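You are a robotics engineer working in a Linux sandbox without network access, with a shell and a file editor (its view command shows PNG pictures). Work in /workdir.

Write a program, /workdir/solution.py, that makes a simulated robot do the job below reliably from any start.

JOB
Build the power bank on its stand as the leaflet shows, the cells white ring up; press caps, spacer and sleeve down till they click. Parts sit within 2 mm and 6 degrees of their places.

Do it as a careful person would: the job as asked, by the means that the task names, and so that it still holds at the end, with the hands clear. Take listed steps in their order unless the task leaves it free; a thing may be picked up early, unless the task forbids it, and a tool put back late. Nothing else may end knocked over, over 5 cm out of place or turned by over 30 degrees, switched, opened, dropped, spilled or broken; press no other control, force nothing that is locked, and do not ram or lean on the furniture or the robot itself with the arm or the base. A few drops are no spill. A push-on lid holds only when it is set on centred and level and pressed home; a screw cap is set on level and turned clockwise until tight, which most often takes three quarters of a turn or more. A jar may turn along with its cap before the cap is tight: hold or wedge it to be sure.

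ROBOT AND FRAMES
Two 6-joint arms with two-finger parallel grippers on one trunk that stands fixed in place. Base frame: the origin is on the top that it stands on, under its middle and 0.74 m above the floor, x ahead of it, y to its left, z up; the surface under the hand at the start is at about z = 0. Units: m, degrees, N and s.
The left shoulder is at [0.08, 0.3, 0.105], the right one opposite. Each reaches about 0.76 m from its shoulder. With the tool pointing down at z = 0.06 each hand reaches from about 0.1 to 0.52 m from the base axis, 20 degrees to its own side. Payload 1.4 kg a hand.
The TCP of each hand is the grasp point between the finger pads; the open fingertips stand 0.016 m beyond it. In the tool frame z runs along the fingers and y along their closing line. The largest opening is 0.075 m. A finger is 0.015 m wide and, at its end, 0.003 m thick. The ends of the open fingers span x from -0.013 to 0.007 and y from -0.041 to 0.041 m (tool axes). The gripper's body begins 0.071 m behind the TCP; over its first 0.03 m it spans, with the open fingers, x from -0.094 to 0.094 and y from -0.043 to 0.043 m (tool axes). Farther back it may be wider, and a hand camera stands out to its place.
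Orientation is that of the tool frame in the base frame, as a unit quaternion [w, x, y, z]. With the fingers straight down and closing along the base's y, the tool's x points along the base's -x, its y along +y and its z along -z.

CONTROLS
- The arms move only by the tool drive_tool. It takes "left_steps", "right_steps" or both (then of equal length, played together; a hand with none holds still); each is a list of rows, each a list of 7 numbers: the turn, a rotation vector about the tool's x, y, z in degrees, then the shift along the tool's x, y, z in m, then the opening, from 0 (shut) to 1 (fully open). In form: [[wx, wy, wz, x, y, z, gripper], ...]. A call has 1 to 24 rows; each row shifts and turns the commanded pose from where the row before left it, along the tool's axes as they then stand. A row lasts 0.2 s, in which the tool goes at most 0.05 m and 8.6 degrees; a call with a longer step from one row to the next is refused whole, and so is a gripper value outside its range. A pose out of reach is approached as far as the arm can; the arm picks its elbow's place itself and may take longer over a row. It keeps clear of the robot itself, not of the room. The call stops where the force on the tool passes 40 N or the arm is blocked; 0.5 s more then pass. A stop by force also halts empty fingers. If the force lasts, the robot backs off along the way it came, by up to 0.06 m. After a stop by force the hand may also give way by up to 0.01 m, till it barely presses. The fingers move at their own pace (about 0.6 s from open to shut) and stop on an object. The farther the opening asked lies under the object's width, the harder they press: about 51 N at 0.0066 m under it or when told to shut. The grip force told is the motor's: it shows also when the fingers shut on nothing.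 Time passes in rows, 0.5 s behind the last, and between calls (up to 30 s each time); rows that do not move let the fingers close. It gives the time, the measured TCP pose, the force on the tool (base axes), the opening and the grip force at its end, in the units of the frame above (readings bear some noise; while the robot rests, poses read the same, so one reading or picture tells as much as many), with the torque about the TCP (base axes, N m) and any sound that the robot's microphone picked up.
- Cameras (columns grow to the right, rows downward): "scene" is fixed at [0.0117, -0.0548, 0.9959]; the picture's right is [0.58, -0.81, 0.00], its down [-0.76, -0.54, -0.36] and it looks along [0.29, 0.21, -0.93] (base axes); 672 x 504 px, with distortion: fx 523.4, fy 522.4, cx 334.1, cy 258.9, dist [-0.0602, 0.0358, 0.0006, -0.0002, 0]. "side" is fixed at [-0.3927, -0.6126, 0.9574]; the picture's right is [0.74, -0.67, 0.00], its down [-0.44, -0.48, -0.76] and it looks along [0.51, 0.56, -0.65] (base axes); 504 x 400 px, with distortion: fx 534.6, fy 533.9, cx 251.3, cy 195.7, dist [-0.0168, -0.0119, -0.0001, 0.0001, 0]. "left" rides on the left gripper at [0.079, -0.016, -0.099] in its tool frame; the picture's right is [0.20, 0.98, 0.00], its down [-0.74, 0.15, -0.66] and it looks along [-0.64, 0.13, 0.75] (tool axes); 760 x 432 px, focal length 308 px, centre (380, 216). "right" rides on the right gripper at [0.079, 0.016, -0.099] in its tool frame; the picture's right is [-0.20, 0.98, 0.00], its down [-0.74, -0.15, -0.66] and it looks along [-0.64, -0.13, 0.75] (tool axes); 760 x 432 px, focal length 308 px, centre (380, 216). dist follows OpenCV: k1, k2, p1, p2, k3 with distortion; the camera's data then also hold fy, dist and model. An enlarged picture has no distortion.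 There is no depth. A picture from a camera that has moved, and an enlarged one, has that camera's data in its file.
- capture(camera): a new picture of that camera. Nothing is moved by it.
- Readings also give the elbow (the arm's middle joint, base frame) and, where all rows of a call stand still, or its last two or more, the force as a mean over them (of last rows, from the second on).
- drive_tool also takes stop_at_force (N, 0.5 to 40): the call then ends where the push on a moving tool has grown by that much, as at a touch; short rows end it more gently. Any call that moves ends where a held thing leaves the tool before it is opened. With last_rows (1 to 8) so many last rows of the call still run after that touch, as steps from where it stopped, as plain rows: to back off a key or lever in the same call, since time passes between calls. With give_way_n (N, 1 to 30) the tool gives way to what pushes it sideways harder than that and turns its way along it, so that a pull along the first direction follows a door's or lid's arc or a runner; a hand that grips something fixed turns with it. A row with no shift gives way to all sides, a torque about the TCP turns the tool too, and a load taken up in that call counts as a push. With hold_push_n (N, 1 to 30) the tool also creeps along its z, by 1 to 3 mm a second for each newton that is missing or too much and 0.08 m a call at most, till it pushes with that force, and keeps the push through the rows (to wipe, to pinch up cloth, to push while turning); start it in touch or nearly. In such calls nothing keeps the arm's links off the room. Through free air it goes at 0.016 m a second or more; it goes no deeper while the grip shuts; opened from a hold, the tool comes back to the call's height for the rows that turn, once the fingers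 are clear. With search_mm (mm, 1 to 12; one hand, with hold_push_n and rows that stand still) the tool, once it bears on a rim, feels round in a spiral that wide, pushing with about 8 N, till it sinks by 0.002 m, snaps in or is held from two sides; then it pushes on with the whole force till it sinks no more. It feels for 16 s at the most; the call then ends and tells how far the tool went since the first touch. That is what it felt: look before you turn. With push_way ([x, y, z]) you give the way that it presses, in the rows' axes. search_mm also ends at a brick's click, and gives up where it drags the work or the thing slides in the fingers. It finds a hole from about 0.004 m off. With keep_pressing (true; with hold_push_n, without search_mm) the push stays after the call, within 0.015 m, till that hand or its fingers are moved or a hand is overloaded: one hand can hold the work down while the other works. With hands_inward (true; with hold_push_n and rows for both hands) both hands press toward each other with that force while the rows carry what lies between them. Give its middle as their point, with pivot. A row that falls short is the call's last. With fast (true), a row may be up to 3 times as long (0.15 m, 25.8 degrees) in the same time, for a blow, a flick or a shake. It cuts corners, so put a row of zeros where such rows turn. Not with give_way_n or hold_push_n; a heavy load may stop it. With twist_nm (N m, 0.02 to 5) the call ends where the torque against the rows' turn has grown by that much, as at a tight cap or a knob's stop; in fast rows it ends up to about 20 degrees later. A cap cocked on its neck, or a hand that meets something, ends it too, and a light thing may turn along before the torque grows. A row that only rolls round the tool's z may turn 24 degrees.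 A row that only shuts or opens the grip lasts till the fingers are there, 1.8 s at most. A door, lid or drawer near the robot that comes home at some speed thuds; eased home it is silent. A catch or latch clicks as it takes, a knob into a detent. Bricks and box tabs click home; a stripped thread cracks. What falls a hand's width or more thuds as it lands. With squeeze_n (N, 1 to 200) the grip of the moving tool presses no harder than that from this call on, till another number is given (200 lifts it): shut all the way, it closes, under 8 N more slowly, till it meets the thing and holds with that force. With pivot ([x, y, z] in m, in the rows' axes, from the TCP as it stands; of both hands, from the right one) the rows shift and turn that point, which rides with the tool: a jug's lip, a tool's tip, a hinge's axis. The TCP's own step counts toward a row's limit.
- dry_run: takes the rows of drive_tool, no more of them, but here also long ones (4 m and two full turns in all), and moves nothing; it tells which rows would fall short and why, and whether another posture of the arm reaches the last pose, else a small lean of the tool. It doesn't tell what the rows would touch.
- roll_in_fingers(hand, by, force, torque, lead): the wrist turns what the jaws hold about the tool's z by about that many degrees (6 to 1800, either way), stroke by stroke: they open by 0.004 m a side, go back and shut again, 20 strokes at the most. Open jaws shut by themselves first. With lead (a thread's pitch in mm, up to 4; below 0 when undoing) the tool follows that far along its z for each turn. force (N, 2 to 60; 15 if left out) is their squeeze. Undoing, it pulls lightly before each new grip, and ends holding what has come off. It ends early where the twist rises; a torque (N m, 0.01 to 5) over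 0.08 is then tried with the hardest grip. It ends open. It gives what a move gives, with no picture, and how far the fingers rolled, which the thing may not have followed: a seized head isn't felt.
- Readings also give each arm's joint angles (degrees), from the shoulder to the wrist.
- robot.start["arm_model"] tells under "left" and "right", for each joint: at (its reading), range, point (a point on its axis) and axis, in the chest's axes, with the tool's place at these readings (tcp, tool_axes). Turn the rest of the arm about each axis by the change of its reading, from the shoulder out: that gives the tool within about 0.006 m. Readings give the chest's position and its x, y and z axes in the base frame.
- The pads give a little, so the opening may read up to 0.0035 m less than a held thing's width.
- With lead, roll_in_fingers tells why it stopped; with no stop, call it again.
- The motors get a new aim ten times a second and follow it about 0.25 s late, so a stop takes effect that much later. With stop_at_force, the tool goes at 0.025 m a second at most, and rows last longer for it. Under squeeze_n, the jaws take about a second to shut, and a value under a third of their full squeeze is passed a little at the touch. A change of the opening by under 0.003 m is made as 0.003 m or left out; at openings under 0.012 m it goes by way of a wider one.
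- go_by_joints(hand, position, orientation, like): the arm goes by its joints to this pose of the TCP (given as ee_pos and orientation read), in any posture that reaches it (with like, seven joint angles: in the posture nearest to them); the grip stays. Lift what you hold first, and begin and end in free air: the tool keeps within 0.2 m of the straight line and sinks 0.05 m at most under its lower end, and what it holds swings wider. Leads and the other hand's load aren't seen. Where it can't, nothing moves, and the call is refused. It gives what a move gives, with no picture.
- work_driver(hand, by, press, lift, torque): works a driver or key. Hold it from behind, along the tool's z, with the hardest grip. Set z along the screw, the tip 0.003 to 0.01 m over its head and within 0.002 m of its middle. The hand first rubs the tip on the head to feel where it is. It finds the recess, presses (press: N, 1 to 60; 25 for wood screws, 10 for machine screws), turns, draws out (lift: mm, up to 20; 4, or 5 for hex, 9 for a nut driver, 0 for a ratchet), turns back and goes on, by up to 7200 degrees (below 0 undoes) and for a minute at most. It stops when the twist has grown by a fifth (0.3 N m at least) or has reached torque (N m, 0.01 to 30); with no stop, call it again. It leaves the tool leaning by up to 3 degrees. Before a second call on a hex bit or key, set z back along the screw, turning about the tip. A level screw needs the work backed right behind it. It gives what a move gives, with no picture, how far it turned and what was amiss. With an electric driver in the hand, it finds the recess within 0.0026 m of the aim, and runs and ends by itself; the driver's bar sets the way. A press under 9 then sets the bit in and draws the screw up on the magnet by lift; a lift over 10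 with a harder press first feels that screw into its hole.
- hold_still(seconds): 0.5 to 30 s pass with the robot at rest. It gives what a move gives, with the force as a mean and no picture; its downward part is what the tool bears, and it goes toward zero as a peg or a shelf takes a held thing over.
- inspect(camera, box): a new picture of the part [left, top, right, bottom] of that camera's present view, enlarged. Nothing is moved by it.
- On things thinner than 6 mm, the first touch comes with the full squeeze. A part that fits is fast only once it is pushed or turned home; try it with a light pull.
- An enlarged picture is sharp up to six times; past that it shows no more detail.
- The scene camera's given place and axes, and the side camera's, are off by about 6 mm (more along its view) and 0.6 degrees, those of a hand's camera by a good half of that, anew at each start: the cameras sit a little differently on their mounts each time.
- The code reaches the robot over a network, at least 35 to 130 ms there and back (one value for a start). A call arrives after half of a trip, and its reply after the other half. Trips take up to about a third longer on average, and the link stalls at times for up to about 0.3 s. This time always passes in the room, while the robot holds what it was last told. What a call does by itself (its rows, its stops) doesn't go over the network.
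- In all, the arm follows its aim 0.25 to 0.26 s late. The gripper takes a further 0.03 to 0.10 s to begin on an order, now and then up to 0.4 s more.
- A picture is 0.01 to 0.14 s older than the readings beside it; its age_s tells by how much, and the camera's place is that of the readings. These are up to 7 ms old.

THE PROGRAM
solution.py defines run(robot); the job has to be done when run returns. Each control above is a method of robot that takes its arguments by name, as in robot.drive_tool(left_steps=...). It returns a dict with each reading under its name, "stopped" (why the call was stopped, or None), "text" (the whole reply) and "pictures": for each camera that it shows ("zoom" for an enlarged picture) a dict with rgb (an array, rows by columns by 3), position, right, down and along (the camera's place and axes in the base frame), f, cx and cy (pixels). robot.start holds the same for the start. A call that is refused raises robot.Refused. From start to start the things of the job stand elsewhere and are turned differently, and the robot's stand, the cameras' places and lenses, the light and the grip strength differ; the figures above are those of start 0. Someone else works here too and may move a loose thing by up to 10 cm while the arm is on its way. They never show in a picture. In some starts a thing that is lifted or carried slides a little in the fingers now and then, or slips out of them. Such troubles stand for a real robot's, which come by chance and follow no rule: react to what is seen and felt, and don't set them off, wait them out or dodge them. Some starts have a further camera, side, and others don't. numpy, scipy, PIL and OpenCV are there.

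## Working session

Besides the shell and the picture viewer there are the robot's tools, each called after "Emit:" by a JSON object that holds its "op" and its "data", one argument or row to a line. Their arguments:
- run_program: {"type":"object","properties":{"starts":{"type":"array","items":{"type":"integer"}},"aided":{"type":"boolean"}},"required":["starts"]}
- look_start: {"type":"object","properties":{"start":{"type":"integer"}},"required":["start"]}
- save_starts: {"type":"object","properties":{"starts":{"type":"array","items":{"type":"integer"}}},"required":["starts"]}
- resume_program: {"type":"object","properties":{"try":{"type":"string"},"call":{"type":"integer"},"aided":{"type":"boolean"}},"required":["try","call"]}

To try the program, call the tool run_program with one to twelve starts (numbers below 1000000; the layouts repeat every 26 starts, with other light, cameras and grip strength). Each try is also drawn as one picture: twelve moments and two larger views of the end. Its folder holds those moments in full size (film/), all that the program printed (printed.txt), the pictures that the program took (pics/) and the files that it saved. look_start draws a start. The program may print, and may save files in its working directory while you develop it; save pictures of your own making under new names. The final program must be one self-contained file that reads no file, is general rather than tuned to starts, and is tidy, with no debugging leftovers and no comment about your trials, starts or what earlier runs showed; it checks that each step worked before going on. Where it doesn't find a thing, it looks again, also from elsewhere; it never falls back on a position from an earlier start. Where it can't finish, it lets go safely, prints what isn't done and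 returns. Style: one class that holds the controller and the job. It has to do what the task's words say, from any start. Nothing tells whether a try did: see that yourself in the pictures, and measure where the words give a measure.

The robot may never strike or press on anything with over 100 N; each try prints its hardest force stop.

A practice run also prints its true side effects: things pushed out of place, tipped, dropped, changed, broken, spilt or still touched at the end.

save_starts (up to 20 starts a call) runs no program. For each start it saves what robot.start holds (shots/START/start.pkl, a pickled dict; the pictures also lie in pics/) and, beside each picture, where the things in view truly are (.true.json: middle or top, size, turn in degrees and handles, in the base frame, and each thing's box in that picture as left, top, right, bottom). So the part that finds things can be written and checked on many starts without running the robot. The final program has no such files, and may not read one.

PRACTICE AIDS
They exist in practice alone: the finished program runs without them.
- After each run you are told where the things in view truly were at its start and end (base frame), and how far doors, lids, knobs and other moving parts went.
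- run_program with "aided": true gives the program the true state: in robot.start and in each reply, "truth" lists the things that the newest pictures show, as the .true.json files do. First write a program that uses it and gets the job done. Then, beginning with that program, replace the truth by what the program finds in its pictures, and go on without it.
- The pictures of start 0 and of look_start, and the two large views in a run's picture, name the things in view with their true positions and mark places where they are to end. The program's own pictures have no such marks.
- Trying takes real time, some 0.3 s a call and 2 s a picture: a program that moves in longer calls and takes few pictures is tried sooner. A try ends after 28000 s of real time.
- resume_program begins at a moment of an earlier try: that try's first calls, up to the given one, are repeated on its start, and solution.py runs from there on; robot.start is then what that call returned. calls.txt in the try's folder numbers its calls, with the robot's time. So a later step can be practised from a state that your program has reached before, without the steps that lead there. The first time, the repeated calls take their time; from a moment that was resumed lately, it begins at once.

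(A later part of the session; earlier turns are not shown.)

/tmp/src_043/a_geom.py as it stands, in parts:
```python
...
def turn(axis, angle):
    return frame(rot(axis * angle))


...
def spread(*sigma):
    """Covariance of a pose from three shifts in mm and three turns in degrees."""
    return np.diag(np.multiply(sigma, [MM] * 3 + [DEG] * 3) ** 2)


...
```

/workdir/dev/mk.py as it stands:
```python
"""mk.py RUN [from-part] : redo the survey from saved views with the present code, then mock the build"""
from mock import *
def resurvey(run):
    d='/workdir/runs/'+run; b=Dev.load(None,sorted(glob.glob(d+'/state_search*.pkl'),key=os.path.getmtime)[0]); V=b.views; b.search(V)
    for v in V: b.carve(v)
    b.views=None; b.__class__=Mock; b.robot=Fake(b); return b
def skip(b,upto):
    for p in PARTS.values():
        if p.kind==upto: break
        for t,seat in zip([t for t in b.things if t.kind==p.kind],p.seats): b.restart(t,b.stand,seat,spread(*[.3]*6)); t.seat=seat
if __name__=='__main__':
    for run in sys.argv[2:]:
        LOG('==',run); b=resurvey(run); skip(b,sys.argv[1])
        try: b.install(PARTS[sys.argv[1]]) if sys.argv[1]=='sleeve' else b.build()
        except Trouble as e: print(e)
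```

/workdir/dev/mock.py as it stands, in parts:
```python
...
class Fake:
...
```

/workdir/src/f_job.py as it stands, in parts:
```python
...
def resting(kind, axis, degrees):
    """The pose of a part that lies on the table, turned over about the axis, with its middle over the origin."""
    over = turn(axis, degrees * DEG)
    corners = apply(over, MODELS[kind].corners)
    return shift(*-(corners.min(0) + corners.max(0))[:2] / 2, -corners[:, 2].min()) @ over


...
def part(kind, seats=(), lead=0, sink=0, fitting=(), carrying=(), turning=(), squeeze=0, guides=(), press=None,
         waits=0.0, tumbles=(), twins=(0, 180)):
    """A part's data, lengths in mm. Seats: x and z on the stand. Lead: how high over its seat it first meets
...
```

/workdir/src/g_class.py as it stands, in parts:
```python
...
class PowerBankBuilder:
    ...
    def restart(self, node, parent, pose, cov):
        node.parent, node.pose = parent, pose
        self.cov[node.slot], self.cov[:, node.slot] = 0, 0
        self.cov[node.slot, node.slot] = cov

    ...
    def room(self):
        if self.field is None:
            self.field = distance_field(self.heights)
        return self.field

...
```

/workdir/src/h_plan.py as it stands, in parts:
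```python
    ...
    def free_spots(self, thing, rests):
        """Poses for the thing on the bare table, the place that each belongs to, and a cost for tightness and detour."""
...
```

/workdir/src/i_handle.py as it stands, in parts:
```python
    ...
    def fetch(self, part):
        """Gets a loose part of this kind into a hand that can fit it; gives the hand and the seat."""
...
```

```bash
cd /workdir; export OMP_NUM_THREADS=1; cat > dev/mflip.py <<'E'
from mk import *
import cProfile,pstats
def main():
  run=sys.argv[1]
  for kind,axis,ang in [('dust cap',EX,180),('dust cap',EX,59),('dust cap',EX,90),('cell',EY,90),('cell',EX,180),('board',EX,126),('board',EX,180),('plate',EX,180),('plate',EX,0),('board',EX,0),('spacer',EX,90),('top cap',EX,180),('foot cap',EX,180)]:
    if len(sys.argv)>2 and kind not in sys.argv[2:]: continue
    b=pickle.loads(S); b.robot=Fake(b); skip(b,kind); t=next(t for t in b.things if t.kind==kind)
    for u in b.things:
        if u.kind==kind and u is not t: b.restart(u,b.stand,u.part.seats[-1],spread(*[.3]*6)); u.seat=u.part.seats[-1]
    spots=b.free_spots(t,[turn(EZ,rng.uniform(0,7))@resting(kind,axis,ang)]); ok=np.flatnonzero(spots[2]<np.percentile(spots[2],30))
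    b.restart(t,None,spots[0][rng.choice(ok)],spread(*[.3]*6)); LOG('==',kind,ang); t0=time.time()
    try: b.fetch(t.part)
    except Trouble as e: LOG('TROUBLE',e)
    LOG('== took %.0f'%(time.time()-t0))
rng=np.random.default_rng(int(os.environ.get('SEED',0)))
b=resurvey(sys.argv[1]); b.robot=None; b.room(); S=pickle.dumps(b)
cProfile.run('main()','/tmp/prof'); pstats.Stats('/tmp/prof').sort_stats('cumtime').print_stats(22)
E
python3 dev/mflip.py 040_start3 2>&1 | tail -32 | cut -c1-130;  grep -E "==|PLAN|TROUB|meeting|route.* -" /tmp/mock.log | grep -v "route [a-z]* 0.0"| cut -c1-150
```

```text
Thu Dec 31 04:01:31 2026    /tmp/prof

         7079739 function calls (6965522 primitive calls) in 24.342 seconds

   Ordered by: cumulative time
   List reduced from 387 to 22 due to restriction <22>

   ncalls  tottime  percall  cumtime  percall filename:lineno(function)
        1    0.000    0.000   24.342   24.342 {built-in method builtins.exec}
        1    0.000    0.000   24.342   24.342 <string>:1(<module>)
        1    0.003    0.003   24.342   24.342 /workdir/dev/mflip.py:3(main)
       13    0.001    0.000   24.130    1.856 ALL:2115(fetch)
       12    0.000    0.000   13.529    1.127 ALL:1863(set_aside)
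       32    0.261    0.008   11.582    0.362 ALL:1637(relays)
     3178    1.022    0.000   11.175    0.004 ALL:1468(clearance)
       79    0.003    0.000    9.036    0.114 ALL:1525(travel)
       79    0.004    0.000    8.187    0.104 ALL:1492(route)
       20    0.001    0.000    7.498    0.375 ALL:1661(resting_spot)
     2250    0.053    0.000    7.460    0.003 ALL:1504(spare)
      237    0.006    0.000    6.861    0.029 ALL:1513(<genexpr>)
    62855    4.252    0.000    6.182    0.000 ALL:682(prism_distance)
      114    0.175    0.002    5.728    0.050 ALL:1552(strain)
      252    0.756    0.003    5.497    0.022 ALL:1543(joint_costs)
       25    0.003    0.000    5.382    0.215 ALL:1790(pick)
39284/36060    0.011    0.000    5.215    0.000 {built-in method builtins.min}
       50    0.000    0.000    5.206    0.104 ALL:2122(<genexpr>)
       25    0.004    0.000    5.205    0.208 ALL:1612(plan)
       25    0.001    0.000    4.687    0.187 ALL:1760(hover)
     6318    3.387    0.001    4.020    0.001 ALL:172(inverse)
        8    0.001    0.000    4.019    0.502 ALL:1825(hand_over)


== dust cap 180
0 PLAN dust cap [200 100 9] tilt 180 left w6 skew [0 0] tip [0 0 4] lean 0 roll 0 cost 31.4 aside
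9 meeting [290 50 190] 11.38 [3 0 20]
32 PLAN dust cap [200 11 0] tilt 0 left w12 skew [0 0] tip [0 0 6] lean 20 roll 0 cost 2.2 seat -26/-1
== took 3
== dust cap 59
0 PLAN dust cap [169 44 3] tilt 59 right w20 skew [0 0] tip [0 0 6] lean 29 roll 0 cost 13.7 aside
18 PLAN dust cap [200 10 0] tilt 0 left w12 skew [0 0] tip [0 0 6] lean 20 roll 0 cost 2.2 seat -26/-1
== took 2
== dust cap 90
0 PLAN dust cap [139 134 6] tilt 90 left w20 skew [0 0] tip [0 0 7] lean -30 roll -0 cost 22.6 aside
17 PLAN dust cap [196 98 3] tilt 59 left w20 skew [0 0] tip [0 0 6] lean -29 roll -0 cost 13.4 aside
33 PLAN dust cap [200 100 0] tilt 0 left w12 skew [0 0] tip [0 0 6] lean 20 roll 0 cost 2.2 seat -26/-1
== took 3
== cell 90
0 PLAN cell [228 -83 9] tilt 90 right w18 skew [0 0] tip [6 0 56] lean 0 roll -0 cost 15.5 aside
16 PLAN cell [244 -82 9] tilt 90 right w18 skew [0 0] tip [-5 0 52] lean 40 roll 0 cost 8.9 seat 21/1
== took 2
== cell 180
0 PLAN cell [410 100 65] tilt 180 left w18 skew [0 0] tip [0 0 15] lean 0 roll 0 cost 31.6 aside
10 meeting [290 50 190] 5.99 [2 0 65]
33 PLAN cell [260 -80 0] tilt 0 right w18 skew [0 0] tip [-1 0 50] lean -10 roll 0 cost 1.7 seat 21/1
== took 3
== board 126
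0 PLAN board [231 -112 9] tilt 126 left w2 skew [0 0] tip [0 -3 5] lean -0 roll 36 cost 35.8 aside
12 meeting [290 -50 190] 4.68 [-28 0 15]
34 PLAN board [200 -50 0] tilt 0 left w18 skew [0 0] tip [0 0 -0] lean 10 roll 0 cost 0.9 seat 0/-1
== took 2
== board 180
0 PLAN board [170 70 10] tilt 180 left w18 skew [0 0] tip [0 -0 5] lean 0 roll 0 cost 30.3 aside
10 meeting [290 50 190] 5.58 [34 0 10]
33 PLAN board [200 -20 0] tilt 0 left w18 skew [0 0] tip [0 0 -0] lean 10 roll 0 cost 0.8 seat 0/-1
== took 3
== plate 180
0 PLAN plate [410 100 3] tilt 180 left w21 skew [0 0] tip [0 -0 3] lean 0 roll 0 cost 30.5 aside
11 meeting [290 50 190] 5.57 [34 0 11]
34 PLAN plate [170 40 0] tilt 0 left w21 skew [0 0] tip [0 0 -1] lean 0 roll 0 cost 0.3 seat 0/-1
== took 2
== plate 0
0 PLAN plate [230 -170 0] tilt 0 right w21 skew [0 0] tip [0 0 -1] lean 0 roll 0 cost 0.6 seat 0/-1
== took 0
== board 0
0 PLAN board [110 100 0] tilt 0 left w18 skew [0 0] tip [0 0 -0] lean 10 roll 0 cost 0.7 seat 0/-1
== took 0
== spacer 90
0 PLAN spacer [130 -16 11] tilt 90 right w22 skew [0 0] tip [-10 -1 11] lean 0 roll 0 cost 31.4 aside
9 meeting [290 -50 190] 25.26 [2 -0 21]
30 PLAN spacer [170 10 0] tilt 0 left w22 skew [0 0] tip [0 0 10] lean 0 roll 0 cost 0.3 seat 0/-1
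== took 1
== top cap 180
0 PLAN top cap [230 -200 7] tilt 180 right w29 skew [0 0] tip [0 -0 6] lean 0 roll 0 cost 30.3 aside
10 meeting [290 -50 190] 5.62 [34 0 15]
32 PLAN top cap [170 10 0] tilt 0 left w29 skew [0 0] tip [0 0 4] lean 10 roll 0 cost 0.7 seat 0/-1
== took 2
== foot cap 180
0 PLAN foot cap [170 10 10] tilt 180 left w29 skew [0 0] tip [0 -0 7] lean 0 roll 0 cost 30.1 aside
9 meeting [290 50 190] 5.58 [34 0 13]
32 PLAN foot cap [230 -170 0] tilt 0 right w29 skew [0 0] tip [0 0 3] lean 0 roll 0 cost 0.6 seat 0/-1
== took 2
```

```bash
cd /workdir && wc -l src/*.py && cat src/a_geom.py src/b_arm.py src/c_shapes.py
```

```text
   129 src/a_geom.py
    69 src/b_arm.py
    51 src/c_shapes.py
   382 src/d_vision.py
   104 src/e_room.py
   181 src/f_job.py
   624 src/g_class.py
   176 src/h_plan.py
   491 src/i_handle.py
  2207 total
"""Builds the power bank on its stand with two soft, camera-guided arms."""
import itertools
from types import SimpleNamespace as Record

import cv2
import numpy as np
from scipy.linalg import block_diag
from scipy.ndimage import binary_opening, distance_transform_edt, grey_opening, map_coordinates
from scipy.spatial import ConvexHull
from scipy.spatial.transform import Rotation

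MM = 1e-3
DEG = np.pi / 180
EX, EY, EZ = np.eye(3)


# ---------------------------------------------------------------- rigid motions

def rot(v):
    """Rotation matrix of a rotation vector."""
    return cv2.Rodrigues(np.asarray(v, float))[0]


def rotvec(R):
    return Rotation.from_matrix(R).as_rotvec()


def frame(R=None, p=None):
    X = np.eye(4)
    if R is not None:
        X[:3, :3] = R
    if p is not None:
        X[:3, 3] = p
    return X


def shift(x=0.0, y=0.0, z=0.0):
    return frame(p=(x, y, z))


def turn(axis, angle):
    return frame(rot(axis * angle))


def flat(x, y, z, yaw):
    return frame(rot(EZ * yaw), (x, y, z))


def inv(X):
    return frame(X[:3, :3].T, -X[:3, :3].T @ X[:3, 3])


def apply(X, points):
    return np.asarray(points) @ X[:3, :3].T + X[:3, 3]


def nudge(X, d):
    """X shifted by d[:3] and turned by d[3:], both along its own axes."""
    return X @ frame(rot(d[3:]), d[:3])


def offset(A, B):
    """The d for which nudge(A, d) is B."""
    D = inv(A) @ B
    return np.r_[D[:3, 3], rotvec(D[:3, :3])]


def adjoint(X):
    """Carries a small shift and turn from the axes of X to those that X is given in."""
    R, p = X[:3, :3], X[:3, 3]
    return np.block([[R, np.cross(p, R.T).T], [np.zeros((3, 3)), R]])


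def spread(*sigma):
    """Covariance of a pose from three shifts in mm and three turns in degrees."""
    return np.diag(np.multiply(sigma, [MM] * 3 + [DEG] * 3) ** 2)


def yaw_of(X):
    return np.arctan2(X[1, 0], X[0, 0])


def tilt_of(X):
    return np.arccos(np.clip(X[2, 2], -1, 1))


def unit(v):
    return v / np.maximum(np.linalg.norm(v, axis=-1, keepdims=True), 1e-12)


# ---------------------------------------------------------------- shapes (given in mm)

def rounded(length, width, radius, z, x=0.0, y=0.0, steps=4):
    """Level outline of a rectangle with rounded corners."""
    points = []
    for k, (sx, sy) in enumerate(((1, 1), (-1, 1), (-1, -1), (1, -1))):
        a = (k + np.linspace(0, 1, steps + 1)) * np.pi / 2
        points.append(np.c_[x + sx * (length / 2 - radius) + radius * np.cos(a),
                            y + sy * (width / 2 - radius) + radius * np.sin(a), np.full(len(a), z)])
    return np.vstack(points) * MM


def disc(radius, z, x=0.0, y=0.0, steps=20, phase=0.0):
    a = (np.arange(steps) + phase) * 2 * np.pi / steps
    return np.c_[x + radius * np.cos(a), y + radius * np.sin(a), np.full(steps, z)] * MM


def slab(length, width, radius, z0, z1, bevel=0.0, x=0.0, y=0.0, steps=4):
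    """Corner points of an upright prism whose upper and lower edges are bevelled."""
    rings = [(0, z0 + bevel), (0, z1 - bevel)]
    if bevel:
        rings += [(0.3 * bevel, z0 + 0.3 * bevel), (0.3 * bevel, z1 - 0.3 * bevel), (bevel, z0), (bevel, z1)]
    return np.vstack([rounded(length - 2 * d, width - 2 * d, max(radius - d, 0.01), z, x, y, steps)
                      for d, z in rings])


def planes(points):
    """Bounding planes (outward normal, offset) of the convex hull of the points."""
    return np.unique(ConvexHull(points).equations.round(5), axis=0)


def hidden(eye, points, bounds, margin):
    """Which points lie behind or in a convex body, grown by the margin, as seen from the eye."""
    start = bounds[:, :3] @ eye + bounds[:, 3] - margin
    rate = (points - eye) @ bounds[:, :3].T
    t = -start / np.where(np.abs(rate) < 1e-12, 1e-12, rate)
    enter = np.where(rate < 0, t, 0).max(axis=1)
    leave = np.where(rate >= 0, t, 1).min(axis=1)
    return enter < np.minimum(leave, 1)


# ---------------------------------------------------------------- the arms

UPPER_ARM, FOREARM, WRIST_LINK = 0.264, np.array([0.245, 0.0, 0.06]), 0.074
SHOULDER = np.array([0.02, 0.0, 0.1051])
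WRIST_TO_TCP, WRIST_MOTOR = np.array([0.044, 0.0, 0.1662]), np.array([0.0, 0.0, 0.05])
TOOL_AT_ZERO = np.array([[0.0, 0.0, 1.0], [0.0, 1.0, 0.0], [-1.0, 0.0, 0.0]])
BASES = {'left': np.array([0.06, 0.3, 0.0]), 'right': np.array([0.06, -0.3, 0.0])}
LIMITS = np.array([[-145, -86, -84, -87, -86, -116], [145, 115, 82, 87, 86, 116]]) * DEG


def about(axis, angle):
    """Rotation matrices about the x (0), y (1) or z (2) axis for an array of angles."""
    R = np.zeros(np.shape(angle) + (3, 3))
    i, j = (axis + 1) % 3, (axis + 2) % 3
    R[..., axis, axis] = 1
    R[..., i, i] = R[..., j, j] = np.cos(angle)
    R[..., j, i] = np.sin(angle)
    R[..., i, j] = -R[..., j, i]
    return R


def chain(base, q):
    """Tool poses and the shoulder, elbow, forearm end, wrist and wrist motor points for arrays of joint angles."""
    q = np.asarray(q)
    R = about(2, q[..., 0])
    joints = [base + R @ SHOULDER]
    for k, link in ((1, EZ * UPPER_ARM), (2, FOREARM), (3, EX * WRIST_LINK)):
        R = R @ about(1, q[..., k])
        joints.append(joints[-1] + R @ link)
    joints.append(joints[-1] + R @ WRIST_MOTOR)
    R = R @ about(2, q[..., 4]) @ about(0, q[..., 5]) @ TOOL_AT_ZERO
    X = np.zeros(q.shape[:-1] + (4, 4))
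    X[..., :3, :3], X[..., :3, 3], X[..., 3, 3] = R, joints[3] + R @ WRIST_TO_TCP, 1
    return X, np.stack(joints, -2)


def forward(base, q):
    return chain(base, q)[0]


def inverse(base, X):
    """Joint angles (elbow up) for arrays of tool poses; NaN where the arm is too short."""
    R = X[..., :3, :3]
    w = X[..., :3, 3] - R @ WRIST_TO_TCP - base
    q1 = np.arctan2(w[..., 1], w[..., 0])
    M = about(2, -q1) @ R @ TOOL_AT_ZERO.T
    pitch = np.arctan2(-M[..., 2, 0], M[..., 0, 0])
    a = np.hypot(w[..., 0], w[..., 1]) - WRIST_LINK * np.cos(pitch) - SHOULDER[0]
    b = w[..., 2] + WRIST_LINK * np.sin(pitch) - SHOULDER[2]
    fore = np.linalg.norm(FOREARM)
    c = (a * a + b * b - UPPER_ARM ** 2 - fore ** 2) / (2 * UPPER_ARM * fore)
    bend = np.arccos(np.where(np.abs(c) < 0.98, c, np.nan))
    q2 = np.arctan2(a, b) - np.arctan2(fore * np.sin(bend), UPPER_ARM + fore * np.cos(bend))
    q3 = bend - np.arctan2(FOREARM[0], FOREARM[2])
    return np.stack([q1, q2, q3, pitch - q2 - q3, np.arcsin(np.clip(M[..., 1, 0], -1, 1)),
                     np.arctan2(-M[..., 1, 2], M[..., 1, 1])], -1)


def slack(q):
    """Distance of the joint angles from their nearest limit; negative where they are out of reach."""
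    return np.nan_to_num(np.minimum(q - LIMITS[0], LIMITS[1] - q).min(-1), nan=-1.0)


def jacobian(base, q):
    """Motion of the tool along and about its own axes for each joint."""
    X = forward(base, np.vstack([q, q + 1e-5 * np.eye(6)]))
    return np.array([offset(X[0], Y) for Y in X[1:]]).T / 1e-5


# ---------------------------------------------------------------- the parts

def model(bodies, loops=()):
    """A thing as convex bodies and level loops on the first of them. Each comes with the colour
    weights under which its inside is brighter than its surroundings (None: its outline is unused)."""
    corners = np.vstack([points for points, _ in bodies])
    return Record(bodies=bodies, loops=loops, bounds=[planes(points) for points, _ in bodies],
                  corners=corners[ConvexHull(corners).vertices], low=corners.min(0), high=corners.max(0),
                  middle=(corners.min(0) + corners.max(0)) / 2)


def jaws(width):
    """Both fingers and the gripper's body in the tool's axes."""
    tip = [(5.8, 0, 16), (-4.6, 0, 16), (7, 1.7, 15.4), (6.8, 2.73, 15), (-4.6, 2, 15.4),
           (5, 0, -3), (-21.3, 0, -3), (6.8, 5.9, -3), (-19, 4, -3)]
    root = [(7.5, 0, -2), (-21, 0, -2), (7.5, 6.5, -2), (-21, 6.5, -2), (-55, 0, -32),
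            (7.5, 0, -57), (-95, 0, -45), (-95, 30, -45), (7.5, 31, -45), (7.5, 31, -57)]
    return model([((np.array(points) * MM + EY * (width / 2 + 0.18 * MM)) * [1, side, 1], weights)
                  for points, weights in ((tip, DARK), (root, None)) for side in (1, -1)] +
                 [(slab(104, 90, 1, -80, -56, x=-43, steps=1), None)])


DARK, LIGHT = (-0.25, -0.45, -0.3), (0.7, -0.1, 0.4)
ROW = np.arange(-2, 3) * 21.0
PINS, PORTS = (-47.0, 47.0), (-26.0, 26.0)
MODELS = {
    'stand': model([(slab(150.1, 80.1, 5.4, 13.4, 13.8), (-0.1, -0.9, 1))],
                   [(rounded(121, 37.4, 16.4, 17), (0.5, 0.5, 0)), (rounded(114.8, 30.8, 13.1, 16.5), (-0.5, -0.5, 0))]),
    'holder': model([(slab(167.4, 43, 3, 0, 16), DARK)], [(disc(11, 16, x, steps=8, phase=0.5), DARK) for x in ROW * 32 / 21]),
    'foot cap': model([(np.vstack([slab(113.4, 29.4, 12.6, 0, 4.5, 0.6), slab(109.6, 26, 11, 5, 9.8, 0.3)]),
                        (-0.4, -0.4, -0.2))]),
    'plate': model([(slab(105.2, 21.4, 8.8, 0, 1.2), (1, -0.6, -0.4))] +
                   [(np.vstack([disc(5.8, 1.2, x), disc(5.2, 3, x)]), (-0.9, 0.1, 0.8)) for x in ROW]),
    'spacer': model([(slab(106.2, 22.2, 8.9, 0, 22, 0.25, steps=3), LIGHT)],
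                    [(disc(9.8, 22, x, steps=12, phase=0.5), DARK) for x in ROW]),
    'cell': model([(np.vstack([disc(8.7, 0), disc(9.2, 0.5), disc(9.2, 63.4), disc(8.9, 63.8)]), (0.5, -1, 0.6)),
                   (np.vstack([disc(4.1, 64), disc(4.1, 65)]), None)], [(disc(7.33, 64.2), (0, 1, 0))]),
    'bridge': model([(slab(109.6, 25.4, 10.7, 0, 10.3, 1), (1, -1, 0))],
                    [(rounded(6.2, 12.2, 1, 10.4, x), (0, 0.5, 0.5)) for x in ROW]),
    'board': model([(slab(101.8, 18.5, 5.8, 0, 1.6), (-1, 0.7, -0.2))] +
                   [(slab(14.2, 6.6, 0.3, 1.6, 10.2, 0, x, steps=1), (1, -0.8, 0)) for x in PORTS],
                   [(disc(1.85, 1.6, x), (1, -0.6, 0)) for x in PINS]),
    'sleeve': model([(slab(113.4, 29.4, 12.6, 0, 86), (-0.4, -0.6, 1))] +
                    [(slab(60.4, 0.1, 0.01, 35.7, 54, y=y, steps=1), (0.6, 0, -0.6)) for y in (-14.65, 14.65)],
                    [(rounded(111, 27, 11.4, z), (0.3, 0, -1)) for z in (0, 86)]),
    'top cap': model([(slab(113.4, 29.4, 12.6, 3.2, 7, 0.45), LIGHT), (slab(109.6, 26, 11, 0, 3.2), None)],
                     [(rounded(15.4, 7.4, 0.1, 7, x, steps=1), DARK) for x in PORTS] + [(disc(4.5, 7.5), DARK)]),
    'dust cap': model([(slab(20, 12, 2.6, 5, 9, 0.4), (1, -0.4, -0.6)), (slab(13.7, 6, 0.5, 0, 5), (1, -0.4, -0.6))]),
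}
```

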